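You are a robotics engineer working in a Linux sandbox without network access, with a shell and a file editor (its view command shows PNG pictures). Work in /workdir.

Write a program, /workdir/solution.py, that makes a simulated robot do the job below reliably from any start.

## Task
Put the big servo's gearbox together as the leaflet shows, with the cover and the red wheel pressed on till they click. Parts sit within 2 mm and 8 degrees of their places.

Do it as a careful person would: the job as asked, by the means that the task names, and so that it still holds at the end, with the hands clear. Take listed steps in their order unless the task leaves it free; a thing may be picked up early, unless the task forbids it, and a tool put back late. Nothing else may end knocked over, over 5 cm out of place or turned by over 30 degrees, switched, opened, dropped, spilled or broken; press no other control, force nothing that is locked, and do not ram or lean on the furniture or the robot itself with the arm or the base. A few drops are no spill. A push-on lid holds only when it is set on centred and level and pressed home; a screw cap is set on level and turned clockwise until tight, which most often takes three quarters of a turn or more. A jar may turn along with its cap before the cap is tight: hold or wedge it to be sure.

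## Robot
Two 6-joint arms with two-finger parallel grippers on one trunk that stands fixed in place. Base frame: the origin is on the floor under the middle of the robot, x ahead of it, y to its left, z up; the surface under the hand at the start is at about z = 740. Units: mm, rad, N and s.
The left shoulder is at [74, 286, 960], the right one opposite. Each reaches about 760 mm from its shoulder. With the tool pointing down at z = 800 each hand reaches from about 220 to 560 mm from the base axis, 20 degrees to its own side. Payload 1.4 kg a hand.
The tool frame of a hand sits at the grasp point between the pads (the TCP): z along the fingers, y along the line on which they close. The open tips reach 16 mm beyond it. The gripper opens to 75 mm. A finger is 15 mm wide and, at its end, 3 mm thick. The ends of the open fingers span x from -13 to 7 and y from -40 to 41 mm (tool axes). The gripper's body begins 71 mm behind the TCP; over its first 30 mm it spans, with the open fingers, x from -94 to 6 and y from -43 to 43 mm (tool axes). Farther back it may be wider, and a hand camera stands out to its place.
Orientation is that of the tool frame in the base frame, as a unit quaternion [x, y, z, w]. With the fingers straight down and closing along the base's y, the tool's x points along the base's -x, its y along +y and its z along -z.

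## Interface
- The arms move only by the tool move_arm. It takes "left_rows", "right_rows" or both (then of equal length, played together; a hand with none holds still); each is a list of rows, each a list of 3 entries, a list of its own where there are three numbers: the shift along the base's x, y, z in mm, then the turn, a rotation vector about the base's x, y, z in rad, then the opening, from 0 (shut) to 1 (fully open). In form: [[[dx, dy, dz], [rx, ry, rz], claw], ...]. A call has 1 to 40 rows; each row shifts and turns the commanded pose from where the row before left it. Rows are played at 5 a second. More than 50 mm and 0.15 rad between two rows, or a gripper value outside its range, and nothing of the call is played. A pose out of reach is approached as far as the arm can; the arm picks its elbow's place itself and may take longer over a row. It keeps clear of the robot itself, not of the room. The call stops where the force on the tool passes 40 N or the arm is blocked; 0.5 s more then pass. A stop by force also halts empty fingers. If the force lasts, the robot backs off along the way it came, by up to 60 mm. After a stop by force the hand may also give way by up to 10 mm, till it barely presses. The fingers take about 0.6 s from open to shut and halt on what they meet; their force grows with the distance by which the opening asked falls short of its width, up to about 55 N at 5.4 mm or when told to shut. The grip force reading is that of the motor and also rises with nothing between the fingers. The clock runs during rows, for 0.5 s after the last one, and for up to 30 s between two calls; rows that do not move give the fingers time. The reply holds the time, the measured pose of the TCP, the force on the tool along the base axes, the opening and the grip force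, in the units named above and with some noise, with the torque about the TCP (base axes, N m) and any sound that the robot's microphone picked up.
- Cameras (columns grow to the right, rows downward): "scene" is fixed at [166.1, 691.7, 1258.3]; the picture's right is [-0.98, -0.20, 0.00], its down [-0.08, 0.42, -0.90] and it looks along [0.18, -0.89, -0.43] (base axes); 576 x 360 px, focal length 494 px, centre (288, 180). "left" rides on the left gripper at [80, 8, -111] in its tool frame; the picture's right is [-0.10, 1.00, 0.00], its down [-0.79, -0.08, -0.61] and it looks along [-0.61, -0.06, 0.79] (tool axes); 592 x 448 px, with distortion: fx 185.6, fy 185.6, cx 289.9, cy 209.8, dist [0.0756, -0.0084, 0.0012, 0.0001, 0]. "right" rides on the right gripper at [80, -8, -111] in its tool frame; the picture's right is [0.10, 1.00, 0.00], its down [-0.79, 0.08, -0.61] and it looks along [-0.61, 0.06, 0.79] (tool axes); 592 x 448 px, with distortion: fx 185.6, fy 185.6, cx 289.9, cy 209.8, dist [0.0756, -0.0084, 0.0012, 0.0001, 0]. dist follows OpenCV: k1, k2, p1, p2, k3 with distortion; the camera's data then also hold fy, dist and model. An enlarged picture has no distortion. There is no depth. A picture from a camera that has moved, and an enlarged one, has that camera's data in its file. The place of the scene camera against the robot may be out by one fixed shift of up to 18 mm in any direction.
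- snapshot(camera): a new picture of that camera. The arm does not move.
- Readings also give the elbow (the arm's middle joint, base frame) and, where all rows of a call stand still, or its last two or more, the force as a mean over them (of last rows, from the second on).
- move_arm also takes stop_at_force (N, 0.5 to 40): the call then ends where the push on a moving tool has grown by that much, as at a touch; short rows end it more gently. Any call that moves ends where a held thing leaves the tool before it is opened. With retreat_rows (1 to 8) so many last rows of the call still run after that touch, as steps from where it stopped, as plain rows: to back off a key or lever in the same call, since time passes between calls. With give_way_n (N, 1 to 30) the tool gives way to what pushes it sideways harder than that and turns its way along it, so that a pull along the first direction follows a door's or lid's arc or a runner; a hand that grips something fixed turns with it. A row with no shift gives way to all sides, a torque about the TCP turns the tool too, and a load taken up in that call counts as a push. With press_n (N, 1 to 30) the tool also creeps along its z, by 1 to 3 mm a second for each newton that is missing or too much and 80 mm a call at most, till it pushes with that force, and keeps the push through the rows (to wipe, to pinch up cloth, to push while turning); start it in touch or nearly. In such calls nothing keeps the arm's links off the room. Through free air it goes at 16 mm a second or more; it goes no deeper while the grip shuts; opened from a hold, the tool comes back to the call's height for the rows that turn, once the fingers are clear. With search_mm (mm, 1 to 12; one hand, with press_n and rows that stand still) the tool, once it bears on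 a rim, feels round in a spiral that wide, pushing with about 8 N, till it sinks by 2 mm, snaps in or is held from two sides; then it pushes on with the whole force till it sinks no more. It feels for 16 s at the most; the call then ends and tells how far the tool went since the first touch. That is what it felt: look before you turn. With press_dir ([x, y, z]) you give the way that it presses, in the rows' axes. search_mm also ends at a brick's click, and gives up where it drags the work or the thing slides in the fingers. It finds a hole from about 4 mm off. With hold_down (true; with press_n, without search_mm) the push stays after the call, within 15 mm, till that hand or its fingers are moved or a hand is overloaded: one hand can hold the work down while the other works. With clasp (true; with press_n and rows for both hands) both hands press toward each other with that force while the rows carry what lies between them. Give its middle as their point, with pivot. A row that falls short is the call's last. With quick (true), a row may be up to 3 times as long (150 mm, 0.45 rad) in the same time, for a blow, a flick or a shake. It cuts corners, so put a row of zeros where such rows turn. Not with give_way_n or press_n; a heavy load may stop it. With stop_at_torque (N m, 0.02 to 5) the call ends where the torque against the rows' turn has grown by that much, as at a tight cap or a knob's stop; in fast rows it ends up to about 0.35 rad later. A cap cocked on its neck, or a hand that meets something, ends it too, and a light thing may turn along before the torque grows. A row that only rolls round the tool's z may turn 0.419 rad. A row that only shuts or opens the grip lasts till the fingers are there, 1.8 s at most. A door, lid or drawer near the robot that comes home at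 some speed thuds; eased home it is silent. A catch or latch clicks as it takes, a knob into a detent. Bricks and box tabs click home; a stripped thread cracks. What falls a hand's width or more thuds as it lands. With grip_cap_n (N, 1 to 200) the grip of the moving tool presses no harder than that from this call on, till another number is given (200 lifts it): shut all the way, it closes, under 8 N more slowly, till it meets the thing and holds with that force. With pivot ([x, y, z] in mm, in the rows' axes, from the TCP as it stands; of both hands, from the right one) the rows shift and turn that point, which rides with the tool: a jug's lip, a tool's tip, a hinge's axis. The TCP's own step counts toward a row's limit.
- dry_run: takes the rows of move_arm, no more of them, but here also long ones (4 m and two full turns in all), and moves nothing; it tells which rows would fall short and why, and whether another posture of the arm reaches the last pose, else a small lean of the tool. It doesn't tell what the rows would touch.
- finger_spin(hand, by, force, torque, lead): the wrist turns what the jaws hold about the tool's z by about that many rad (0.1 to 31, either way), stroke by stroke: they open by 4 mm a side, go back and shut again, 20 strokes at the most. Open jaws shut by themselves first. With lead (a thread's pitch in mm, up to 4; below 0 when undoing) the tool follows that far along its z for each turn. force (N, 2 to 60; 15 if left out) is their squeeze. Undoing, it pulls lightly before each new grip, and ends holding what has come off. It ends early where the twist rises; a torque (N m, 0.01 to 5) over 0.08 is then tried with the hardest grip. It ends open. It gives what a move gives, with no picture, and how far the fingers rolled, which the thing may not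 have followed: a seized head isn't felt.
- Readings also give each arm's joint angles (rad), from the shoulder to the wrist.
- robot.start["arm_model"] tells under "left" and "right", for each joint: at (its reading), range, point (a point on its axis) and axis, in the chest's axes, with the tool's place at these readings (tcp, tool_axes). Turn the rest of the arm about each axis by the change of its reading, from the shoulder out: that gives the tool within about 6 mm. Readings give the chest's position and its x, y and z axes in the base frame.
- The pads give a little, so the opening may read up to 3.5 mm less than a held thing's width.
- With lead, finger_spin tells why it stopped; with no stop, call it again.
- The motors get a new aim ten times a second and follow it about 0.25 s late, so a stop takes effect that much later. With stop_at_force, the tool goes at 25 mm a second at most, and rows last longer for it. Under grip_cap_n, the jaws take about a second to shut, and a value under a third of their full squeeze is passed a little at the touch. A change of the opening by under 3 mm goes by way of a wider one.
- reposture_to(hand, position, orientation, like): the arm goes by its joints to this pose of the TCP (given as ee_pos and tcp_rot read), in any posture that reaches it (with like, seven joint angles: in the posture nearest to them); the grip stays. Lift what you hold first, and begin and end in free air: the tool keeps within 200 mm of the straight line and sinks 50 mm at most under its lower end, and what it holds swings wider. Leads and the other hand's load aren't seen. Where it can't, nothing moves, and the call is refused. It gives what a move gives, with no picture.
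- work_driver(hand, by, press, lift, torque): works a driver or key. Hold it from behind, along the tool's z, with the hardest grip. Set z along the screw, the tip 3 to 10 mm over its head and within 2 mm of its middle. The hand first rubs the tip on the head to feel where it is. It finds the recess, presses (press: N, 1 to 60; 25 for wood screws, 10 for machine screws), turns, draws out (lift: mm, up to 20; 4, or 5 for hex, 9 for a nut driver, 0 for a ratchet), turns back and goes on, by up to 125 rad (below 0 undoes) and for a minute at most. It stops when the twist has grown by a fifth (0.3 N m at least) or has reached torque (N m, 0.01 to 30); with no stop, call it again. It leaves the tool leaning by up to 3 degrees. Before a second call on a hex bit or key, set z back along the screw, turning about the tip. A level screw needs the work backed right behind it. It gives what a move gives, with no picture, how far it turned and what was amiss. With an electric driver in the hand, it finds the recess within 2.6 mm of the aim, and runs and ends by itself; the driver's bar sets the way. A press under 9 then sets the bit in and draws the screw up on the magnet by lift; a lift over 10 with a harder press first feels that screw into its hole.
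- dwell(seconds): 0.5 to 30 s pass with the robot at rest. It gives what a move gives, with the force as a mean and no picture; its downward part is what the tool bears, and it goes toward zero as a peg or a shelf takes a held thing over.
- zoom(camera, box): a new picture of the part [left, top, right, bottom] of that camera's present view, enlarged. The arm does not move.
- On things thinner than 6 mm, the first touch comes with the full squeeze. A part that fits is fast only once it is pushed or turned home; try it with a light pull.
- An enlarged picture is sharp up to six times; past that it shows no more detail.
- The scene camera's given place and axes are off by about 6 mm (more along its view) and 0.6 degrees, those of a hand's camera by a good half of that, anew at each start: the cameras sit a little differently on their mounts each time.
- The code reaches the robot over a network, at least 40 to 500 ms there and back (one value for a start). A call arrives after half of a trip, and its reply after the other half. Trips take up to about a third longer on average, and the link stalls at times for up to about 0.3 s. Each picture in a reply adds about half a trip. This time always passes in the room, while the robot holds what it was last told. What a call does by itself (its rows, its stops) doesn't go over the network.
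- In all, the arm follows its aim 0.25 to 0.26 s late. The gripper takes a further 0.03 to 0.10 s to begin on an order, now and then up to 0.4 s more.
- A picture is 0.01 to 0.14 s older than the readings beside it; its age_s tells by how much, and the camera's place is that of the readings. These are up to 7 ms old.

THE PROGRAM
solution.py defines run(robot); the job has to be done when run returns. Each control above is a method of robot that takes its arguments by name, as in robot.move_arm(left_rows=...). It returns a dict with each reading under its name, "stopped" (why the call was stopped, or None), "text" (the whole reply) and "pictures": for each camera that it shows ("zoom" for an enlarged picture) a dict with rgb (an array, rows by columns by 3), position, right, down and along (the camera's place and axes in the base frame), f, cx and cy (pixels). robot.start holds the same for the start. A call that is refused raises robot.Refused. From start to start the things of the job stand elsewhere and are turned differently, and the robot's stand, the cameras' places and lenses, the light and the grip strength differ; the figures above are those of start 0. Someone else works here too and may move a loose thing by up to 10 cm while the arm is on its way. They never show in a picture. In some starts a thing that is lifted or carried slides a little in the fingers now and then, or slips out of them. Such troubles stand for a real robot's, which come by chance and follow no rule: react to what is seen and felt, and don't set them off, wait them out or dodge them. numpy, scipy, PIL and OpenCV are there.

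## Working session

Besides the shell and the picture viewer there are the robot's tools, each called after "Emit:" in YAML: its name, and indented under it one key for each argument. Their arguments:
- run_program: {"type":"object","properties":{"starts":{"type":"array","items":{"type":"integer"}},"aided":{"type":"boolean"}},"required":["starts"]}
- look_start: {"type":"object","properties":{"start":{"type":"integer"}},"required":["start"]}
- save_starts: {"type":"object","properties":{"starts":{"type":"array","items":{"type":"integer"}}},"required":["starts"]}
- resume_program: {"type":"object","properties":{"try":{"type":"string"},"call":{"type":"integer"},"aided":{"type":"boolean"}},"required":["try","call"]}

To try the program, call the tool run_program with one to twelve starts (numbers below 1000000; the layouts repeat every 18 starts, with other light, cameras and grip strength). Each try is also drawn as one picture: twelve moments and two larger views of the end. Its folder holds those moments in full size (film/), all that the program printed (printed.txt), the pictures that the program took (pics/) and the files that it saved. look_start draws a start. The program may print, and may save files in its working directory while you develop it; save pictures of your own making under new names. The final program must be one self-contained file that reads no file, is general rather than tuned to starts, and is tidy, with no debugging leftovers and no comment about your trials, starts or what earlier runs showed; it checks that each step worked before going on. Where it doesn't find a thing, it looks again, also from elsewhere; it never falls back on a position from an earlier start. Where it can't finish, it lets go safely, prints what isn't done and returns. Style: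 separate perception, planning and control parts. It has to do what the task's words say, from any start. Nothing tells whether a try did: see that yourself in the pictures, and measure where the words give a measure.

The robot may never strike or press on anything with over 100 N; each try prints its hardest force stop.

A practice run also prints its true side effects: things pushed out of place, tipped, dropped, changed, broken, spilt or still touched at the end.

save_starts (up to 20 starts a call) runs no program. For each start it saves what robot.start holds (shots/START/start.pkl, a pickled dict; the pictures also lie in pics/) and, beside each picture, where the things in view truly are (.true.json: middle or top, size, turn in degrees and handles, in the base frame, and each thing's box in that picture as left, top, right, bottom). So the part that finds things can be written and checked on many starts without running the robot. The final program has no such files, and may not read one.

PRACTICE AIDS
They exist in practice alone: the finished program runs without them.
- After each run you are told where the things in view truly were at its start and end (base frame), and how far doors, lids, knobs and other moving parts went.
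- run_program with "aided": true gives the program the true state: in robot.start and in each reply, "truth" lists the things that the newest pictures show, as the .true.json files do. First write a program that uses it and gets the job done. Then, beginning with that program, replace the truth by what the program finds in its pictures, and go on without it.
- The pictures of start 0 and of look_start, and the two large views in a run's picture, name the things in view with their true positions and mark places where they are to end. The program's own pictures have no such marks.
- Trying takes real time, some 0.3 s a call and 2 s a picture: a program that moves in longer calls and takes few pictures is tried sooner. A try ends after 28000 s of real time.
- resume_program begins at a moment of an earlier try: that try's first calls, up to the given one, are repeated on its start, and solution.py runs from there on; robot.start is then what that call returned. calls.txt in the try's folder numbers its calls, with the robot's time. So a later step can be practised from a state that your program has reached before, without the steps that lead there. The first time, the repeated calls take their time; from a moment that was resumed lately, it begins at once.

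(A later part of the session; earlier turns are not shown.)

```bash
cd /workdir && cat src/a_geometry.py src/b_tracker.py src/c_models.py
```

```text
import itertools

import cv2
import numpy as np
from scipy.spatial import ConvexHull
from scipy.spatial.transform import Rotation


# ======================================================================================
# Geometry: poses are 4 x 4 matrices, lengths are mm, angles are rad
# ======================================================================================

def rot_matrix(vector):
    return cv2.Rodrigues(np.asarray(vector, float).reshape(3, 1))[0]


def rot_vector(matrix):
    return Rotation.from_matrix(matrix).as_rotvec()


def pose(position=(0, 0, 0), rotation=None):
    result = np.eye(4)
    result[:3, 3] = position
    if rotation is not None:
        result[:3, :3] = rotation
    return result


def upright(position, yaw=0.0):
    return pose(position, rot_matrix([0, 0, yaw]))


def inverse(t):
    return pose(-t[:3, :3].T @ t[:3, 3], t[:3, :3].T)


def apply(t, points):
    return np.asarray(points, float) @ t[:3, :3].T + t[:3, 3]


def nudged(t, step):
    """The pose shifted by step[:3] and turned by step[3:], both in its own axes."""
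    return t @ pose(step[:3], rot_matrix(step[3:]))


def offset(a, b):
    """The step that nudges pose a into pose b."""
    d = inverse(a) @ b
    return np.r_[d[:3, 3], rot_vector(d[:3, :3])]


def yaw_of(t):
    return np.arctan2(t[1, 0], t[0, 0])


def tilt_of(t):
    return np.arccos(np.clip(t[2, 2], -1, 1))


def levelled(t):
    """The pose without its tilt, if that is slight."""
    return upright(t[:3, 3], yaw_of(t)) if tilt_of(t) < 0.12 else t


def wrap(angle, period=2 * np.pi):
    return (angle + period / 2) % period - period / 2


def unit(v):
    return v / np.maximum(np.linalg.norm(v, axis=-1, keepdims=True), 1e-9)


class Solid:
    """A convex body of one material, with the planes and edges of its hull."""

    def __init__(self, material, points):
        self.material = material
        self.points = np.asarray(points, float)
        hull = ConvexHull(self.points)
        self.planes = np.unique(hull.equations.round(6), axis=0)
        ends, faces = [], []
        for i, (triangle, neighbours) in enumerate(zip(hull.simplices, hull.neighbors)):
            for k, j in enumerate(neighbours):
                if j > i and hull.equations[i, :3] @ hull.equations[j, :3] < 0.99999:
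                    ends.append(np.delete(triangle, k))
                    faces.append(hull.equations[[i, j]])
        self.ends = np.array(ends)
        self.faces = np.array(faces)

    def outline(self, eye, spacing):
        """Points on the silhouette seen from eye, and the outward direction at each."""
        facing = self.faces[:, :, :3] @ eye + self.faces[:, :, 3] > 0
        rim = facing[:, 0] != facing[:, 1]
        a, b = self.points[self.ends[rim, 0]], self.points[self.ends[rim, 1]]
        outward = unit(np.cross(b - a, a - eye))
        outward *= np.sign(np.sum(outward * self.faces[rim, :, :3].sum(1), 1))[:, None]
        length = np.linalg.norm(b - a, axis=1)
        end = np.cumsum(length)
        along = np.arange(spacing / 2, end[-1] if len(end) else 0, spacing)
        k = np.searchsorted(end, along)
        share = (end[k] - along) / length[k]
        return b[k] + (a[k] - b[k]) * share[:, None], outward[k]

    def along_edges(self, count):
        """So many points on each edge."""
        return np.linspace(self.points[self.ends[:, 0]], self.points[self.ends[:, 1]], count).reshape(-1, 3)

    def distance(self, points):
        """How far the nearest of the points is from the body, at least."""
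        return (points @ self.planes[:, :3].T + self.planes[:, 3]).max(1).min()

    def hit(self, eye, rays):
        """How far along each ray from eye the body is entered (inf where it is missed)."""
        rate = rays @ self.planes[:, :3].T
        gap = self.planes[:, :3] @ eye + self.planes[:, 3]
        reach = -gap / np.where(np.abs(rate) < 1e-12, 1e-12, rate)
        enter = np.where(rate < 0, reach, 0).max(1)
        leave = np.where(rate >= 0, reach, np.inf).min(1)
        return np.where(enter < leave, enter, np.inf)


class Cog(Solid):
    """A toothed disc. Its outline is the edge of its top face, tooth by tooth.

    With plain sides, which look like the top, it is the lower edge on the near side instead.
    """

    def __init__(self, material, teeth, root, tip, bottom, top, foot=0.62, crown=0.34, plain_sides=False):
        super().__init__(material, ring([(tip - 0.2, bottom), (tip - 0.2, top)], 24))
        angle = (np.arange(teeth)[:, None] + np.array([-foot, -crown, crown, foot]) / 2).ravel() * 2 * np.pi / teeth
        radius = np.tile([root, tip, tip, root], teeth)
        self.rim = np.c_[radius * np.cos(angle), radius * np.sin(angle), np.full(len(angle), top)]
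        self.drop = top - bottom if plain_sides else 0.0
        self.blurred = lathe(material, [((root + tip) / 2, z) for z in (top - self.drop - 0.1, top)], sides=32)

    def outline(self, eye, spacing):
        following = np.roll(self.rim, -1, 0)
        points, outward = (self.rim + following) / 2, unit(np.cross(following - self.rim, [0, 0, 1]))
        if not self.drop:
            return points, outward
        nearness = np.sum(unit(points[:, :2]) * unit((eye - points)[:, :2]), 1)
        points[nearness > 0, 2] -= self.drop
        keep = (np.abs(nearness) > 0.6) | (np.arange(len(points)) % 4 == 1)
        return points[keep], outward[keep]


def ring(profile, sides, x=0.0, y=0.0):
    angle = np.arange(sides) * 2 * np.pi / sides
    grow = 2 / (1 + np.cos(np.pi / sides))
    return [(x + grow * r * np.cos(a), y + grow * r * np.sin(a), z) for r, z in profile for a in angle]


def box(material, xs, ys, zs):
    return Solid(material, [(x, y, z) for x in xs for y in ys for z in zs])


def block(material, half_x, half_y, bottom, top, chamfer, x=0.0, rounded=False):
    """An upright box with chamfered or rounded top and side edges."""
    ways = unit(np.array([(1, 0, 0), (0, 1, 0), (0, 0, 1)] + rounded * [(1, 1, 0), (1, 0, 1), (0, 1, 1)], float))
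    upper = np.array([half_x, half_y, top]) + chamfer * (ways - 1)
    corner = list(upper) + [(a, b, bottom) for a, b, _ in upper[ways[:, 2] == 0]]
    return Solid(material, [(x + sx * a, sy * b, z) for a, b, z in corner for sx in (1, -1) for sy in (1, -1)])


def lathe(material, profile, x=0.0, y=0.0, sides=20):
    """An upright round body from (radius, height) pairs."""
    return Solid(material, ring(profile, sides, x, y))


# ======================================================================================
# Perception: fitting the outline of a model to an enlarged picture
# ======================================================================================

CHANNELS = {"light": (1 / 3, 1 / 3, 1 / 3), "blue": (-1, 0, 1), "brass": (0.6, 0.4, -1), "red": (1, -0.5, -0.5)}
LIGHTER = {("screw", "plate"), ("ring", "cover"), ("nylon", "bench"), ("nylon", "plate"), ("nylon", "case")}
DARKER = {("plate", "bench"), ("cover", "bench"), ("cover", "deck"), ("cover", "nylon"), ("finger", "bench"),
          ("pin", "deck"), ("hole", "ring"), ("bore", "nylon")}
CHANNEL_NAMES = list(CHANNELS)


def contrast(inside, outside):
    """The channel and the sign of the step between two materials, or None if it is unreliable."""
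    if outside == "finger":
        return None
    if (inside, outside) == ("hole", "red"):
        return CHANNEL_NAMES.index("red"), -1
    for colour in ("blue", "red", "brass"):
        if (inside == colour) != (outside == colour):
            return CHANNEL_NAMES.index(colour), 1 if inside == colour else -1
    if (inside, outside) in LIGHTER:
        return 0, 1
    return (0, -1) if (inside, outside) in DARKER else None


class Picture:
    """A picture with its lens. camera is the pose that the robot reports for it."""

    def __init__(self, data):
        self.rgb = np.asarray(data["rgb"], np.float32)
        self.size = np.array(self.rgb.shape[1::-1])
        self.focal = float(data["f"])
        self.centre = np.array([data["cx"], data["cy"]]) - 0.5
        self.distortion = np.array(data.get("dist", np.zeros(5)), float)
        axes = np.array([data["right"], data["down"], data["along"]]).T
        self.camera = pose(data["position"], Rotation.from_matrix(axes).as_matrix())
        self._planes = {}

    def project(self, points):
        """The pixels of points that are given in the camera's axes."""
        flat = points[..., :2] / np.maximum(points[..., 2:], 1e-3)
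        if self.distortion.any():
            r2 = np.minimum(np.sum(flat ** 2, -1, keepdims=True), 5.0)
            flat = flat * (1 + self.distortion[0] * r2 + self.distortion[1] * r2 ** 2)
        return flat * self.focal + self.centre

    def plane(self, channel, blur=0.8):
        if (channel, blur) not in self._planes:
            mixed = self.rgb @ np.array(CHANNELS[CHANNEL_NAMES[channel]], np.float32)
            self._planes[channel, blur] = cv2.GaussianBlur(mixed, (0, 0), blur)
        return self._planes[channel, blur]

    def slope(self, channel, blur, border):
        """The direction of the channel's gradient, fading where it is weak, with a border of zeros."""
        if (channel, blur, border) not in self._planes:
            plane = self.plane(channel, blur)
            slope = np.array([cv2.Sobel(plane, -1, 1, 0), cv2.Sobel(plane, -1, 0, 1)]) / 8
            slope /= np.sqrt(np.sum(slope ** 2, 0) + (7 / blur) ** 2)
            self._planes[channel, blur, border] = np.pad(slope, ((0, 0), (border, border), (border, border)))
        return self._planes[channel, blur, border]

    def sample(self, channel, pixels, blur=0.8):
        pixels = np.asarray(pixels, np.float32)
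        return cv2.remap(self.plane(channel, blur), pixels[..., 0], pixels[..., 1], cv2.INTER_CUBIC,
                         borderMode=cv2.BORDER_REPLICATE)


class Edges:
    """The outline points of a model that a picture should show, with the contrast due at each."""

    def __init__(self, picture, solids, place, others=(), spacing=1.5):
        self.picture = picture
        eye = inverse(place)[:3, 3]
        outlines = [solid.outline(eye, spacing) for solid in solids]
        points, outward = (np.vstack(part) for part in zip(*outlines))
        owner = np.repeat(np.arange(len(solids)), [len(p) for p, _ in outlines])
        bodies = [(solid, place) for solid in solids] + list(others)
        materials = [solid.material for solid, _ in bodies] + ["bench"]
        shifts = np.array([-0.1, -0.6, 0.1, 0.6, 1.6])
        rays = apply(place, (points + shifts[:, None, None] * outward).reshape(-1, 3))
        depth = [solid.hit(inverse(t)[:3, 3], rays @ t[:3, :3]) for solid, t in bodies]
        depth = np.array(depth + [np.full(len(rays), 1e6)]).reshape(len(materials), len(shifts), -1)
        toothed = np.array([isinstance(solid, Cog) for solid in solids])[owner]
        depth[owner[toothed], :, toothed] = np.array([0.999, 0.999, np.inf, np.inf, np.inf])
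        first = depth.argmin(0)
        near_finger = (np.array(materials)[first] == "finger") & (np.array(materials)[owner] != "finger")
        rule = np.zeros((len(points), 2), int)
        for k in np.flatnonzero((first[0] == owner) & ~near_finger.any(0)):
            inside, deeper, outside, farther = (materials[i] for i in first[:4, k])
            if toothed[k]:
                rule[k] = (0, 1) if first[1, k] == owner[k] and inside == "nylon" else (0, 0)
                rule[k] = (CHANNEL_NAMES.index("brass"), 1) if first[1, k] == owner[k] and inside == "brass" else rule[k]
            elif inside == deeper and contrast(inside, outside) == contrast(inside, farther):
                rule[k] = contrast(inside, outside) or (0, 0)
        pixels = picture.project(apply(place, points))
        keep = (rule[:, 1] != 0) & (pixels > 4).all(1) & (pixels < picture.size - 5).all(1)
        self.points, self.outward, self.owner, self.toothed = points[keep], outward[keep], owner[keep], toothed[keep]
        self.channel, self.sign = rule[keep].T
        self.faint = np.array(materials)[self.owner] == "hole"

    def __len__(self):
        return len(self.points)

    def share(self, found):
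        """How much of the outline is found. Small holes vanish in a shadow, so a fit without them counts nearly as much."""
        return max(found.mean(), 0.76 * found[~self.faint].sum() / max((~self.faint).sum(), 12))

    def seen(self, place):
        """The pixels of the points and the outward normals there."""
        pixels = self.picture.project(apply(place, self.points))
        return pixels, unit(self.picture.project(apply(place, self.points + 0.01 * self.outward)) - pixels)

    def search(self, place, reach, blur=0.8):
        """The strongest fitting step across each point: its pixel, the normal and its strength."""
        pixels, normals = self.seen(place)
        steps = np.arange(-reach - 1, reach + 1.01, 0.5)
        line = pixels[:, None] + normals[:, None] * steps[:, None]
        profile = np.zeros(line.shape[:2], np.float32)
        for channel in np.unique(self.channel):
            profile[self.channel == channel] = self.picture.sample(channel, line[self.channel == channel], blur)
        slope, steps = (profile[:, :-2] - profile[:, 2:]) * self.sign[:, None], steps[1:-1]
        row = np.arange(len(self))
        k = (slope * (1 - 0.4 * (steps / reach) ** 2))[:, 1:-1].argmax(1) + 1
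        for _ in range(2):
            k = np.clip(k + (slope[row, k + 1] > slope[row, k]) - (slope[row, k - 1] > slope[row, k]), 1, len(steps) - 2)
        before, peak, after = slope[row, k - 1], slope[row, k], slope[row, k + 1]
        at = steps[k] + 0.5 * np.clip(0.5 * (before - after) / np.minimum(before - 2 * peak + after, -1e-6), -1, 1)
        return pixels + normals * at[:, None], normals, np.where((peak >= before) & (peak >= after), peak, 0)

    def jacobian(self, place, normals):
        """How far each point moves along its normal for a nudge of the model."""
        q = apply(place, self.points)
        pull = np.c_[normals, -np.sum(normals * q[:, :2], 1) / q[:, 2]] * self.picture.focal / q[:, 2:]
        pull = pull @ place[:3, :3]
        return np.c_[pull, np.cross(self.points, pull)]

    def best_shift(self, place, reach, blur):
        """The model moved across the view to where its outline fits best, and the score there."""
        if len(self) < 12:
            return place, -1.0
        pixels, normals = self.seen(place)
        pixels = np.clip(pixels, 0, self.picture.size - 1)
        span = 2 * reach + 1
        score = np.zeros((span, span), np.float32)
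        for channel in np.unique(self.channel):
            slope = self.picture.slope(channel, blur, reach)
            mine = self.channel == channel
            for (u, v), (a, b) in zip(pixels[mine].round().astype(int), normals[mine] * self.sign[mine, None]):
                score -= a * slope[0, v:v + span, u:u + span] + b * slope[1, v:v + span, u:u + span]
        v, u = np.unravel_index(score.argmax(), score.shape)
        scale = apply(place, self.points)[:, 2].mean() / self.picture.focal
        return pose([(u - reach) * scale, (v - reach) * scale, 0]) @ place, score.max() / len(self)


class Fit:
    """A model's pose in the camera's axes, the share of its outline found there and its weight matrix."""

    def __init__(self, place, share=0.0, weight=None, count=0):
        self.place, self.share, self.count = place, share, count
        self.weight = np.zeros((6, 6)) if weight is None else weight


def refine(picture, solids, place, others, spread, reaches, anchor=None, blur=0.8, spacing=1.5):
    """Moves a model onto the nearest edges, held to the anchor pose by the given standard deviations."""
    anchor = place if anchor is None else anchor
    prior = np.diag(1 / np.square(spread))
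    fit = Fit(place)
    for reach in reaches:
        edges = Edges(picture, solids, place, others, spacing)
        if len(edges) < 12:
            return Fit(place)
        target, normals, strength = edges.search(place, reach, blur)
        found = strength > 1.6 / blur
        for round_ in range(4):
            miss = np.sum((target - picture.project(apply(place, edges.points))) * normals, 1)
            jacobian = edges.jacobian(place, normals)
            scale = max(reach / (2 + 1.5 * round_), 0.6)
            weighted = jacobian.T * found / (1 + (miss / scale) ** 2) ** 2 / (2 * scale) ** 2
            step = np.linalg.solve(weighted @ jacobian + prior, weighted @ miss + prior @ offset(place, anchor))
            place = nudged(place, step)
        fit = Fit(place, edges.share(found & (np.abs(miss) < 1.2)), weighted @ jacobian, len(edges))
    return fit


def match(picture, model, guesses, others, spread, slack, enough=0.85):
    """The best fit of a model near any of the guessed poses, which may be off by slack mm across the view."""
    scale = picture.focal / guesses[0][2, 3]
    reach = int(min(slack * scale + 2, 200))
    blur = max(model.grain * scale, 0.8)
    near = [int(np.ceil(share * blur + 1)) for share in (2.5, 1.8, 1.0)] + [2]
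    far = [3 * near[0], 2 * near[0]] + near

    def shifted(place):
        return Edges(picture, model.solids, place, others, model.spacing).best_shift(place, reach, blur)

    def starts():
        first = shifted(guesses[0])
        if first[1] > 0.45:
            yield first[0], near
        trials = [shifted(nudged(guess, [0, 0, 0, 0, 0, turn])) for guess in guesses for turn in model.turns]
        trials.sort(key=lambda trial: -trial[1])
        yield from [(trials[0][0], near), (trials[0][0], far)] + [(place, near) for place, _ in trials[1:4]]

    best = Fit(guesses[0])
    for place, reaches in starts():
        fit = refine(picture, model.solids, place, others, spread, reaches, spacing=model.spacing)
        best = fit if fit.share > best.share else best
        if best.share > enough:
            break
    return best


# ======================================================================================
# Perception: the shapes of the servo, its parts and the robot
# ======================================================================================

BENCH = 740.0
DECK = 51.2
MOTOR_PINION, MIDDLE_PIN, OUTPUT_PIN = 25.15, 9.0, -10.1


class Model:
    """Solids in a frame whose origin is the middle of the underside.

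    grain is the size of the finest detail that a fit has to tell apart. The teeth or holes repeat
    so many times around, and a fit tries so many turns within one such period.
    """

    def __init__(self, name, solids, grain, repeats=1, trials=1, spacing=1.0):
        self.name, self.solids, self.grain, self.spacing = name, solids, grain, spacing
        self.period = 2 * np.pi / repeats
        self.turns = wrap(np.arange(trials) * self.period / trials, self.period)
        points = np.vstack([solid.points for solid in solids])
        self.height = points[:, 2].max()
        self.radius = np.linalg.norm(points[:, :2], axis=1).max()

    def at(self, place):
        return [(solid, place) for solid in self.solids]

    def plain(self):
        """The model as it looks from afar, where teeth and small holes blur."""
        return Model(self.name, [s.blurred if isinstance(s, Cog) else s for s in self.solids if s.material != "hole"], 0.6)


def servo_solids():
    solids = [block("plate", 56.05, 32, 0, 7.1, 1), block("case", 35, 19, 7.1, 23.7, 0.76),
              block("blue", 35, 18.96, 23.72, 44.93, 0.76), block("deck", 31.88, 15.72, 44.93, DECK, 1.57),
              lathe("brass", [(3.13, DECK), (3.13, 54.8)], MOTOR_PINION),
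              lathe("pin", [(2.44, DECK), (2.44, 59.0), (1.2, 61.0)], OUTPUT_PIN),
              lathe("pin", [(1.74, DECK), (1.74, 60.1), (1.0, 61.8)], MIDDLE_PIN)]
    solids += [block("case", 3.5, 14.3, 7.1, 25.3, 1, x) for x in (-38.5, 38.5)]
    return solids + [lathe("screw", [(3.06, 7.1), (3.06, 7.4)], x, y, 12) for x in (-48.2, 48.2) for y in (-24.1, 24.1)]


def nylon_solids():
    return [Cog("nylon", 52, 12.46, 13.49, 0, 3.62), lathe("nylon", [(5.48, 3.62), (5.48, 12.06)]),
            lathe("bore", [(2.01, 12.06), (2.01, 12.16)])]


def brass_solids():
    return [Cog("brass", 50, 13.55, 14.48, 4.29, 10.01, 0.5, 0.42, True), lathe("brass", [(4.44, 0), (4.44, 20.5)]),
            lathe("pin", [(3.5, 20.5), (3.5, 25.0), (2.37, 27.1)])]


def cover_solids():
    return [block("cover", 34.93, 18.83, 0, 22.2, 1.55, rounded=True),
            lathe("ring", [(7.9, 22.1), (7.9, 22.75)], OUTPUT_PIN, sides=32)]


def wheel_solids():
    holes = [(0, 0, 1.5)] + [(11 * np.cos(a), 11 * np.sin(a), 1.3) for a in np.arange(12) * np.pi / 6]
    return ([lathe("red", [(15, 6.9), (15, 11)], sides=48), lathe("red", [(7.35, 0), (7.35, 6.9)])]
            + [lathe("hole", [(r, 11), (r, 11.1)], x, y, 8) for x, y, r in holes])


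SERVO = Model("servo", servo_solids(), 0.6, spacing=1.5)
NYLON = Model("nylon gear", nylon_solids(), 0.16, 52, 3)
BRASS = Model("output gear", brass_solids(), 0.16, 50, 3)
COVER = Model("cover", cover_solids(), 0.6)
WHEEL = Model("red wheel", wheel_solids(), 0.35, 12, 6)


class Grip:
    """The fingertips close from opening on a part where it is width wide, at tips above its underside.

    turn is the yaw of the hand against the part, or None if that is free.
    """

    def __init__(self, tips, width, opening, turn=None):
        self.tips, self.width, self.opening, self.turn = tips, width, opening, turn
        self.tight = opening - width < 10

    def holds(self, width):
        return self.width - 4.5 < width < self.width + 2


class Part:
    """A part and how it is fitted. Heights are those of its underside, in the servo's frame.

    It may first touch the servo at touch, has to be centred at gate and ends at home.
    It is fitted with the first of its grips; the others serve to move it on the bench.
    A part that snaps has a button: the x of the place on its top where it may be pressed.
    """

    def __init__(self, model, x, touch, gate, home, grips, button=None):
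        self.model, self.name, self.round = model, model.name, model is not COVER
        self.x, self.touch, self.gate, self.home = x, touch, gate, home
        self.grips, self.button, self.snaps = grips, button, button is not None
        self.seat = pose([x, 0, home])


PARTS = [Part(NYLON, MIDDLE_PIN, 62.0, 62.0, DECK, [Grip(6.2, 10.9, 30)]),
         Part(BRASS, OUTPUT_PIN, 61.2, 61.2, DECK, [Grip(13.2, 8.8, 26)]),
         Part(COVER, 0.0, 62.0, 57.0, 44.9, [Grip(8.5, 38.0, 58, 0.0), Grip(10.0, 70.0, 75, np.pi / 2)], button=14.0),
         Part(WHEEL, OUTPUT_PIN, 79.5, 79.5, 71.8, [Grip(3.5, 30.0, 48)], button=0.0)]


def assembled(parts):
    """The servo with these parts in their seats."""
    added = [Solid(solid.material, apply(part.seat, solid.points)) for part in parts for solid in part.model.solids]
    return Model("servo", SERVO.solids + added, SERVO.grain, spacing=SERVO.spacing)


PLATFORM = box("platform", (-200, 158), (-900, 900), (815, 863))
FINGERTIP, PAD_MIDDLE = 16.0, -2.0
FINGER_SECTIONS = [  # z, front x, back x, then y beyond half the opening: inner and outer front, outer and inner back
    (FINGERTIP, 4.46, -8.33, -0.1, 2.8, 2.8, 0.0), (-11.28, 4.69, -32.23, 0.44, 7.52, 3.17, 0.87),
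    (-46.29, 4.46, -59.66, 2.3, 22.28, 16.62, 2.6), (-62.0, 6.5, -90.0, 3.1, 23.9, 23.9, 5.2)]


def fingers(width):
    """Both fingers in the tool frame."""
    rims = [[(x, width / 2 + y, z) for x, y in zip((front, front, back, back), ys)] for z, front, back, *ys in FINGER_SECTIONS]
    return Model("fingers", [Solid("finger", np.array(a + b) * [1, side, 1]) for side in (1, -1) for a, b in zip(rims, rims[1:])], 0.6)
```

```bash
cd /workdir && cat src/e_eyes.py
```

```text
# ======================================================================================
# Perception: looking at things with the hand cameras
# ======================================================================================

class View:
    """One enlarged picture, with the arm's state at that moment."""

    def __init__(self, picture, side, joints, width, calibration):
        self.picture, self.side, self.joints, self.calibration = picture, side, joints, calibration
        self.fingers = fingers(width)

    @property
    def camera(self):
        return self.calibration.camera(self.side, self.joints)

    @property
    def tool(self):
        return self.calibration.tool(self.side, self.joints)

    def fit(self, model, guesses, others, spread, slack, enough=0.85):
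        """Matches a model near any of the guessed poses. others are (model, pose) pairs that may hide it."""
        into_camera = inverse(self.camera)
        hiding = self.fingers.at(into_camera @ self.tool)
        for other, place in others:
            hiding += other.at(into_camera @ place)
        return match(self.picture, model, [into_camera @ guess for guess in guesses], hiding, spread, slack, enough)

    def along_sight(self, place, depths):
        """The pose moved toward or away from the camera by each of depths."""
        ray = unit(place[:3, 3] - self.camera[:3, 3])
        return [pose(ray * depth) @ place for depth in depths]


class Eyes:
    def __init__(self, robot, calibration):
        self.robot, self.calibration = robot, calibration
        self.lenses = {side: Picture(robot.start["pictures"][side]) for side in SIDES}

    def _view(self, arm, data):
        return View(Picture(data), arm.side, arm.joints, arm.width, self.calibration)

    def wide(self, arm):
        return self._view(arm, self.robot.snapshot(camera=arm.side)["pictures"][arm.side])

    def _zoom(self, arm, centre, half):
        part = np.r_[centre - half, centre + half].tolist()
        return self._view(arm, self.robot.zoom(camera=arm.side, box=part)["pictures"]["zoom"])

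    def ahead(self, arm):
        """An enlarged picture of the part of the view that the fingers leave free."""
        size = self.lenses[arm.side].size
        return self._zoom(arm, size * [0.5, 0.27], size * 0.27)

    def close(self, arm, points, border=8.0):
        """An enlarged picture that holds the given points with a border of that many mm."""
        lens = self.lenses[arm.side]
        points = apply(inverse(arm.camera), np.atleast_2d(points))
        pixels = lens.project(points)
        extent = np.ptp(pixels, axis=0) + 2 * border * lens.focal / max(points[:, 2].mean(), 50)
        half = lens.size / 2 * np.clip((extent / lens.size).max(), 1 / 6, 0.8)
        return self._zoom(arm, np.clip((pixels.min(0) + pixels.max(0)) / 2 + 0.5, half, lens.size - half), half)

    def learn_mount(self, arm):
        """Finds the camera's true place on the hand from the look of the open fingers."""
        corners = [[x, side * (arm.width / 2 + y), z] for side in (1, -1) for x, y, z in ((0, 3, FINGERTIP), (5, 10, -25))]
        view = self.close(arm, apply(arm.tool, corners))
        fit = match(view.picture, view.fingers, [inverse(self.calibration.mount(arm.side))], (), Calibration.SPREAD[[6, 7, 8, 9, 10, 11]], 12)
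        if fit.share > 0.6:
            self.calibration.add(arm.side, view.joints, fit, False)
        return fit.share > 0.6

    def learn_servo(self, view, slack):
        """Improves the calibration with this view, if it shows the servo well."""
        fit = view.fit(SERVO, [self.calibration.servo], (), (10, 10, 10, 0.06, 0.06, 0.1), slack)
        good = fit.share > 0.7 and fit.count > 100
        if good:
            self.calibration.add(view.side, view.joints, fit, True)
        return good


def corners_of(model, place):
    points = np.vstack([solid.points for solid in model.solids])
    return apply(place, points[::2])


class Trouble(Exception):
    """A step has not worked."""


class Lost(Trouble):
    """A thing is not where it was expected."""


class NotFound(Trouble):
    """A thing is not seen from anywhere."""


class Watch:
    """Follows a part in a hand, and the servo below it, through the camera of that hand."""

    FIRM = (0.08, 0.08, 0.08, 0.002, 0.002, 0.05)
    LOOSE = (3, 3, 3, 0.05, 0.05, 0.1)
    BODY = np.array([[x, y, z] for x in (-35, 35) for y in (-19, 19) for z in (24, 50)])

    def __init__(self, eyes, arm, model, in_hand, assembly):
        self.eyes, self.arm, self.model, self.assembly = eyes, arm, model, assembly
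        self.in_hand = self.reference = in_hand
        self.servo = eyes.calibration.servo

    @property
    def place(self):
        return self.arm.tool @ self.in_hand

    @property
    def relative(self):
        """The part's pose in the servo's frame."""
        return inverse(self.servo) @ self.place

    def _follow_part(self, view, others, afresh):
        expected = view.tool @ self.reference
        firm = Fit(expected) if afresh else view.fit(self.model, [expected], others, self.FIRM, 1.5, 0.72)
        in_hand = inverse(view.tool) @ view.camera @ firm.place
        unmoved = firm.share > 0.55 and np.linalg.norm(offset(self.reference, in_hand)[:3]) < 0.8
        if not unmoved or firm.share < 0.68:
            loose = view.fit(self.model, view.along_sight(expected, (0, 3, -3)), others, self.LOOSE, 8, 0.8)
            if loose.share > (firm.share + 0.2 if unmoved else 0.55):
                in_hand = self.reference = inverse(view.tool) @ view.camera @ loose.place
            elif not unmoved:
                raise Lost(f"the {self.model.name} is not seen in the hand")
        self.in_hand = in_hand

    def look_at_part(self):
        self._follow_part(self.eyes.close(self.arm, corners_of(self.model, self.place), 12), (), True)

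    def look(self, afresh=False):
        """Measures the part and the servo in one picture."""
        view = self.eyes.close(self.arm, np.vstack([corners_of(self.model, self.place), apply(self.servo, self.BODY)]), 4)
        self._follow_part(view, [(self.assembly, self.servo)], afresh)
        hiding = [(self.model, self.place)]
        level = upright(self.servo[:3, 3], yaw_of(self.servo))
        fit = view.fit(self.assembly, [level], hiding, (2, 2, 2, 0.005, 0.005, 0.02), 6, 0.7)
        if fit.share < 0.5:
            raise Lost("the servo is not seen under the hand")
        self.servo = view.camera @ fit.place
        return self.relative
```

```bash
cd /workdir && cat src/d_kinematics.py src/f_arm.py
```

```text
# ======================================================================================
# Perception: where the hands and their cameras truly are
# ======================================================================================

SIDES = ("left", "right")
JOINTS = [0, 1, 3, 4, 5, 6]


class Chain:
    """The six joints of one arm."""

    def __init__(self, start, side):
        model = start["arm_model"][side]
        chest = pose(start["chest position"], Rotation.from_matrix(np.array(start["chest axes"], float).T).as_matrix())
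        self.home = np.array(model["at"])[JOINTS]
        self.range = np.array(model["range"])[JOINTS]
        self.points = apply(chest, np.array(model["point"])[JOINTS])
        self.axes = unit(np.array(model["axis"])[JOINTS] @ chest[:3, :3].T)
        self.tool = chest @ pose(model["tcp"], Rotation.from_matrix(np.array(model["tool_axes"]).T).as_matrix())

    def links(self, joints):
        """The tool's pose, and a point on each joint's axis with that axis."""
        frame, points, axes = np.eye(4), [], []
        for point, axis, turn in zip(self.points, self.axes, joints - self.home):
            points.append(apply(frame, point))
            axes.append(frame[:3, :3] @ axis)
            rotation = rot_matrix(axis * turn)
            frame = frame @ pose(point - rotation @ point, rotation)
        return frame @ self.tool, np.array(points), np.array(axes)

    def forward(self, joints):
        return self.links(joints)[0]

    def jacobian(self, joints, point=None):
        """The tool's pose, and the shift of a point on it with its turn, in base axes, per rad of each joint."""
        tool, points, axes = self.links(joints)
        point = tool[:3, 3] if point is None else point
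        return tool, np.vstack([np.cross(axes, point - points).T, axes.T])

    def solve(self, target, joints):
        """The joint angles for a tool pose, found from the given ones, or None if it is out of reach."""
        joints = np.array(joints, float)
        scale = np.array([1, 1, 1, 200, 200, 200])
        for _ in range(30):
            tool, jacobian = self.jacobian(joints)
            miss = np.r_[target[:3, 3] - tool[:3, 3], rot_vector(target[:3, :3] @ tool[:3, :3].T)] * scale
            if np.abs(miss).max() < 0.01:
                return joints
            jacobian *= scale[:, None]
            step = np.linalg.solve(jacobian.T @ jacobian + np.eye(6), jacobian.T @ miss)
            joints += step * min(1, 0.4 / np.abs(step).max())
        return None

    def blend(self, reading, joints):
        """The joint angles that agree best with a reading of the tool's pose and the coarser one of the joints."""
        tool, jacobian = self.jacobian(joints)
        trust = 1 / np.array([0.1] * 3 + [0.001] * 3)
        miss = np.r_[reading[:3, 3] - tool[:3, 3], rot_vector(reading[:3, :3] @ tool[:3, :3].T)] * trust
        jacobian *= trust[:, None]
        return joints + np.linalg.solve(jacobian.T @ jacobian + np.eye(6) / 0.001 ** 2, jacobian.T @ miss)

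    def margin(self, joints):
        """How far the joints are from their nearest stop."""
        return min((joints - self.range[:, 0]).min(), (self.range[:, 1] - joints).min())


def tool_reading(reply, side):
    return pose(reply[side + "_ee_pos"], Rotation.from_quat(reply[side + "_tcp_rot"]).as_matrix())


class Calibration:
    """Estimates each joint's zero error, each camera's mount and the servo's place from all sightings."""

    SPREAD = np.r_[[0.05] * 6, [3.0] * 3, [0.007] * 3]
    ARM_NOISE = np.diag(np.square([0.7, 0.7, 0.7, 0.004, 0.004, 0.004]))
    FINGER_NOISE = np.diag(np.square([0.2, 0.2, 0.2, 0.003, 0.003, 0.003]))

    def __init__(self, start):
        self.chains = {side: Chain(start, side) for side in SIDES}
        self.given_mounts = {side: inverse(tool_reading(start, side)) @ Picture(start["pictures"][side]).camera for side in SIDES}
        self.errors = {side: np.zeros(12) for side in SIDES}
        self.servo = None
        self.sightings = []

    def zeros(self, side):
        return self.errors[side][:6]

    def mount(self, side):
        return nudged(self.given_mounts[side], self.errors[side][6:])

    def tool(self, side, joints):
        return self.chains[side].forward(joints + self.zeros(side))

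    def camera(self, side, joints):
        return self.tool(side, joints) @ self.mount(side)

    def add(self, side, joints, fit, of_servo):
        """Takes in a sighting of the servo or of the hand's own fingers."""
        noise = np.linalg.inv(fit.weight + np.diag([1e-2] * 3 + [1e2] * 3)) + (self.ARM_NOISE if of_servo else self.FINGER_NOISE)
        self.sightings.append((side, joints, fit.place, np.linalg.inv(noise), of_servo))
        if of_servo and self.servo is None:
            seen = self.camera(side, joints) @ fit.place
            self.servo = upright([seen[0, 3], seen[1, 3], BENCH], yaw_of(seen))
        for _ in range(3):
            self._improve()

    def _improve(self):
        values = np.r_[self.errors["left"], self.errors["right"], 0, 0, 0 if self.servo is None else self.servo[2, 3] - BENCH, 0]
        normal = np.diag(1 / np.square(np.r_[self.SPREAD, self.SPREAD, 100, 100, 1.0, 1]))
        pull = -normal @ values
        for side, joints, place, weight, of_servo in self.sightings:
            first = 12 * SIDES.index(side)
            jacobian = np.zeros((6, 28))
            turn = place[:3, :3].T
            jacobian[:3, first + 6:first + 12] = turn @ np.c_[np.eye(3), np.cross(np.eye(3), place[:3, 3]).T]
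            jacobian[3:, first + 9:first + 12] = turn
            if of_servo:
                seen = self.camera(side, joints) @ place
                arm = self.chains[side].jacobian(joints + self.zeros(side), seen[:3, 3])[1]
                jacobian[:, first:first + 6] = np.vstack([seen[:3, :3].T @ arm[:3], seen[:3, :3].T @ arm[3:]])
                jacobian[[0, 1, 2, 5], [24, 25, 26, 27]] = -1
                miss = offset(seen, self.servo)
            else:
                miss = offset(self.mount(side) @ place, np.eye(4))
            weight = weight / (1 + miss @ weight @ miss / 40)
            normal += jacobian.T @ weight @ jacobian
            pull += jacobian.T @ weight @ miss
        step = np.linalg.solve(normal, pull)
        self.errors = {"left": self.errors["left"] + step[:12], "right": self.errors["right"] + step[12:24]}
        if self.servo is not None:
            self.servo = nudged(self.servo, np.r_[step[24:27], 0, 0, step[27]])


# ======================================================================================
# Control: one arm with its gripper
# ======================================================================================

FULL_OPENING = 75.0
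DOWN = np.diag([-1.0, 1.0, -1.0])
WAIST, SHOULDER, ELBOW, WRIST_PITCH, WRIST_YAW, WRIST_ROLL = range(6)


def hand_pose(position, yaw, pitch=0.0):
    """Fingers down, with the wrist on the side that yaw points to. pitch swings the tips toward the camera."""
    return pose(position, rot_matrix([0, 0, yaw]) @ rot_matrix([0, pitch, 0]) @ DOWN)


def hand_yaw(tool):
    return yaw_of(tool @ pose(rotation=DOWN))


class Stuck(Trouble):
    """A thing does not go where it should."""


class Unreachable(Trouble):
    """No posture of the arm gets the hand there."""


class Arm:
    """Moves an arm in the calibrated frame.

    Each joint is a spring between its aim and its angle, held by friction. trail has, for either
    direction, how far the aim is ahead of a sliding joint; it is learnt as the arm moves.
    """

    STIFFNESS = 1000.0 * np.array([80, 80, 80, 10, 10, 10])
    FRICTION = np.array([0.005, 0.029, 0.018, 0.013, 0.012, 0.017])
    SAG = np.array([0, 0.003, 0.005, 0, 0, 0])
    STICTION = 0.010
    STRAIGHTEST = 0.48
    GUARDED = np.vstack([box("hand", *sides).along_edges(12) for sides in (
        ((-20, 11), (-50, 50), (-71, FINGERTIP)), ((-94, 11), (-70, 70), (-140, -71)), ((55, 105), (-30, 30), (-135, -100)))])

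    def __init__(self, robot, side, calibration):
        self.robot, self.side, self.calibration = robot, side, calibration
        self.chain, self.sign = calibration.chains[side], 1 if side == "left" else -1
        self.aim, self.aim_unsure = self.chain.home.copy(), False
        self.trail = np.array([-self.FRICTION, self.FRICTION]) - self.SAG
        self.kick = np.full((2, 6), 0.004)
        self.opening = FULL_OPENING
        self.heard = ""
        self.note(robot.start)
        self.rest = self.joints

    def note(self, reply):
        rough = np.array(reply[self.side + "_joint angles"])[JOINTS]
        self.joints = self.chain.blend(tool_reading(reply, self.side), rough)
        self.width = reply[self.side + "_grip_width"]
        self.force = np.array(reply.get(self.side + "_mean force", reply[self.side + "_wrist_force"]), float)
        self.heard += str(reply.get("heard", ""))
        self.reply = reply

    @property
    def tool(self):
        return self.calibration.tool(self.side, self.joints)

    @property
    def camera(self):
        return self.calibration.camera(self.side, self.joints)

    @property
    def snapped(self):
        """Whether a catch has been heard to take, and not to let go since."""
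        return max(self.heard.rfind("snap"), self.heard.rfind("click")) > self.heard.rfind("pop")

    @property
    def loaded(self):
        return self.opening == 0 and self.width > 2

    def heading(self, point):
        """The direction from the shoulder to a point."""
        return np.arctan2(point[1] - self.chain.points[0, 1], point[0] - self.chain.points[0, 0])

    def jacobian(self, point):
        return self.chain.jacobian(self.joints + self.calibration.zeros(self.side), point)[1]

    def lead(self, direction):
        """How far the aim has to be ahead of joints that slide in the given direction (-1 to 1 each)."""
        return self.trail.mean(0) + np.asarray(direction) * (self.trail[1] - self.trail[0]) / 2

    def platform_room(self, joints):
        """How far the hand is from where the robot keeps it off its own platform, with the aim led downward or not."""
        aims = joints, joints + self.lead(np.eye(6)[SHOULDER]) + self.STICTION * np.eye(6)[SHOULDER]
        return min(PLATFORM.distance(apply(self.chain.forward(aim), self.GUARDED)) for aim in aims)

    def joints_for(self, target):
        """The joint readings at which the tool is at target, or None."""
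        zeros = self.calibration.zeros(self.side)
        joints = self.chain.solve(target, self.natural(target) + zeros)
        if joints is None or self.chain.margin(joints - zeros) < 0.04 or (joints - zeros)[ELBOW] < self.STRAIGHTEST:
            return None
        return joints - zeros

    def natural(self, target):
        """Elbow-up joint angles that face target, with the wrist turned to its yaw."""
        reach = target[:3, 3] - self.chain.points[0]
        home = self.chain.tool[:3, 3] - self.chain.points[0]
        swing = wrap(np.arctan2(reach[1], reach[0]) - np.arctan2(home[1], home[0]))
        roll = yaw_of(target) - yaw_of(self.chain.tool) - swing
        joints = np.array([self.chain.home[0] + swing * np.sign(self.chain.axes[0, 2]), 0.7, 1.4, 1.0, np.pi / 2, 0])
        joints[5] = wrap(self.chain.home[5] + roll * np.sign(self.chain.axes[5, 2]))
        return joints

    def goal_for(self, target):
        goal = self.joints_for(target)
        if goal is None:
            raise Unreachable(f"the {self.side} arm cannot reach {target[:3, 3].round()}")
        return goal

    def within_reach(self, target):
        """The target, with the fingers leaning away from the shoulder as far as it takes to reach it."""
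        across = unit(np.cross(target[:3, 3] - self.chain.points[0], [0, 0, 1]))
        for lean in np.arange(0, 0.9, 0.05):
            leaning = pose(target[:3, 3], rot_matrix(across * lean) @ target[:3, :3])
            joints = self.joints_for(leaning)
            if joints is not None and self.chain.margin(joints) > 0.1:
                return leaning
        return target

    def play(self, path, opening=None, **options):
        """Commands the joint angles of path, one row each, or more where a row would be too long."""
        self.opening = self.opening if opening is None else float(np.clip(opening, 0, FULL_OPENING))
        aims = [self.aim]
        for aim in np.clip(path, self.chain.range[:, 0] + 0.002, self.chain.range[:, 1] - 0.002):
            step = offset(self.chain.forward(aims[-1]), self.chain.forward(aim))
            count = int(max(np.linalg.norm(step[:3]) / 46, np.linalg.norm(step[3:]) / 0.14)) + 1
            aims += list(np.linspace(aims[-1], aim, count + 1)[1:])
        for first in range(0, len(aims) - 1, 40):
            poses = [self.chain.forward(aim) for aim in aims[first:first + 41]]
            rows = [[(b[:3, 3] - a[:3, 3]).tolist(), rot_vector(b[:3, :3] @ a[:3, :3].T).tolist(), self.opening / FULL_OPENING]
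                    for a, b in zip(poses, poses[1:])]
            self.note(self.robot.move_arm(**{self.side + "_rows": rows}, **options))
            self.aim = aims[first + len(rows)]
            if self.reply["stopped"] or "out of reach" in self.reply["text"]:
                self.aim, self.rest, self.aim_unsure = self.joints + self.lead(0), self.joints, True
                break
        return self.reply

    def reset_aim(self):
        """After a stop, gives the arm a known aim again. The hand has to be in free air."""
        aim = self.joints + self.lead(0)
        goal = self.chain.forward(aim)
        try:
            self.note(self.robot.reposture_to(hand=self.side, position=goal[:3, 3].tolist(), like=np.insert(aim, 2, 0).tolist(),
                                              orientation=Rotation.from_matrix(goal[:3, :3]).as_quat().tolist()))
            self.aim, self.rest = aim, self.joints
        except self.robot.Refused as refusal:
            print(refusal)
        self.aim_unsure = False

    def line(self, start, goal, step):
        """Joint angles that take the tool along a straight line, easing in and out."""
        a, b = self.chain.forward(start), self.chain.forward(goal)
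        shift, sweep = b[:3, 3] - a[:3, 3], np.abs(goal - start)
        count = int(max(np.linalg.norm(shift) / step, sweep[WAIST] / 0.12, np.linalg.norm(offset(a, b)[3:]) / 0.125)) + 3
        speeds = np.minimum(np.minimum(np.arange(count) + 1, np.arange(count, 0, -1)), 3.0)
        path = []
        for share in np.cumsum(speeds) / speeds.sum():
            near = start + share * (goal - start)
            joints = self.chain.solve(pose(a[:3, 3] + share * shift, self.chain.forward(near)[:3, :3]), near)
            path.append(near if joints is None or self.chain.margin(joints) < 0.02 else joints)
        return path

    def go(self, *targets, opening=None, step=40.0, free=True):
        """Takes the tool through the targets in straight lines, with the aim led ahead by the friction."""
        path, start = [], self.joints
        for target in targets:
            line = self.line(start, self.goal_for(target), step)
            travel = line[-1] - ([start] + line)[len(line) // 2 - 1]
            lead = self.lead(np.sign(travel) * (np.abs(travel) > 0.003))
            path += [joints + lead for joints in [start] + line]
            start = line[-1]
        self.play(path + path[-1:], opening)
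        self.settle()
        if free and not self.aim_unsure and np.abs(travel[:WRIST_PITCH]).max() < 0.15:
            self._learn(np.sign(travel) * (np.abs(travel) > 0.01))

    def settle(self):
        """Waits until the joints have come to rest."""
        for _ in range(6):
            before = self.joints
            self.note(self.robot.dwell(seconds=0.5))
            if np.abs(self.joints - before).max() < 0.004:
                break
        self.rest = self.joints

    def _learn(self, direction):
        """Puts the surplus lead of joints that have slid freely down to their friction."""
        surplus = (self.aim - self.joints - self.lead(direction)) * (direction != 0)
        self.trail += np.clip(surplus, -0.015, 0.015) * (0.18 + 0.07 * np.array([-direction, direction]))

    def grip(self, opening, rows=5, **options):
        """Moves the fingers while the joints rest in the middle of their friction."""
        return self.play([self.rest + self.lead(0)] * rows, opening, **options)

    def squeeze(self):
        self.grip(0, 6, grip_cap_n=200)

    def release(self, opening):
        """Eases the grip off by degrees before it opens, so that no strained finger flicks what it held."""
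        for cap in (25, 12, 5):
            self.play([self.aim] * 2, grip_cap_n=cap)
        self.grip(opening)

    def turns_for(self, point, shift, yaw=0.0):
        """The turns of shoulder and wrist that shift a point of the hand and turn it about the vertical."""
        used = [SHOULDER, WRIST_PITCH, WRIST_YAW, WRIST_ROLL]
        turns = np.zeros(6)
        turns[used] = np.linalg.solve(self.jacobian(point)[np.ix_([0, 1, 2, 5], used)], np.r_[shift, yaw])
        return turns

    def creep(self, turns):
        """Turns joints by less than they would jump when they break loose, with a short pulse whose height is learnt."""
        way, wanted = np.sign(turns), np.minimum(np.abs(turns), 0.008)
        which, before = ((way > 0).astype(int), np.arange(6)), self.joints
        self.play([self.rest + self.lead(way) + way * (self.kick[which] + 2.5 * wanted), self.rest + self.lead(0)])
        self.rest = np.where(way, self.joints, self.rest)
        self.kick[which] += np.clip(1.2 * (wanted - (self.joints - before) * way), -0.006, 0.005) * np.abs(way)
        self.kick = np.clip(self.kick, -0.012, 0.03)

    def miss(self, held, goal):
        """The turns that take a frame in the hand to the position and yaw of goal, and the mm that each of them makes."""
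        place = self.tool @ held
        turns = self.turns_for(place[:3, 3], (goal - place)[:3, 3], wrap(yaw_of(goal) - yaw_of(place)))
        lever = np.linalg.norm(self.jacobian(place[:3, 3])[:3], axis=0)
        lever[WRIST_ROLL] = 30
        return turns, np.abs(turns * lever)

    def steer(self, held, goal, tolerance):
        """Nudges each joint until its share of the miss is within its tolerance."""
        for _ in range(10):
            if self.aim_unsure:
                raise Stuck(f"the {self.side} arm has been stopped on its way")
            turns, miss = self.miss(held, goal)
            if (miss < tolerance).all():
                break
            self.creep(turns * (miss > 0.8 * tolerance))

    def ease(self, turns):
        """Slides joints by a little. If the hand is blocked, it pushes with a few newtons at most."""
        aim = np.where(turns, self.joints, self.rest) + self.lead(np.sign(turns)) + turns
        self.play([(self.aim + aim) / 2, aim])
        self.rest = np.where(turns, self.joints, self.rest)

    def lower(self, point, depth):
        """Eases a point of the hand straight down, by depth or a little more."""
        turns = self.turns_for(point, [0, 0, -depth]) * np.isin(range(6), [SHOULDER, WRIST_PITCH])
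        self.ease(turns + self.STICTION * np.eye(6)[SHOULDER])

    def touch_down(self, point, depth):
        """Lowers a point of the hand in small steps until it comes to rest on something, by depth at most."""
        for _ in range(int(depth / 4)):
            before = self.tool[2, 3]
            self.lower(point, 4.5)
            if before - self.tool[2, 3] < 1:
                break

    def push(self, point, force, rows=3):
        """Presses a point of the hand down with force. Each joint is wound up by its share, so the hand stays put."""
        wind_up = self.jacobian(point)[:3].T @ [0, 0, -force] / self.STIFFNESS
        aim = self.rest + wind_up + self.lead(np.eye(6)[SHOULDER])
        return self.play(list(np.linspace(self.aim, aim, rows + 1)[1:]) + [aim] * 2)

    def press(self, point, forces):
        """Pushes harder and harder until a catch is heard to take."""
        for force in forces:
            if self.snapped or self.aim_unsure:
                break
            self.push(point, force, 2)
        self.push(point, 3, 2)

    def wiggle(self, point, force, shove, angles):
        """Shoves a point of the hand to and fro along each of the angles while it bears down with force."""
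        wind_up = self.jacobian(point)[:3].T / self.STIFFNESS[:, None]
        middle = self.rest + wind_up @ [0, 0, -force] + self.lead(np.eye(6)[SHOULDER])
        path = [middle]
        for angle in angles:
            swing = wind_up @ [shove * np.cos(angle), shove * np.sin(angle), 0]
            path += [middle + share * swing for share in (0.6, 1, 1, 0, -0.6, -1, -1, 0)]
        return self.play(path + [middle])
```

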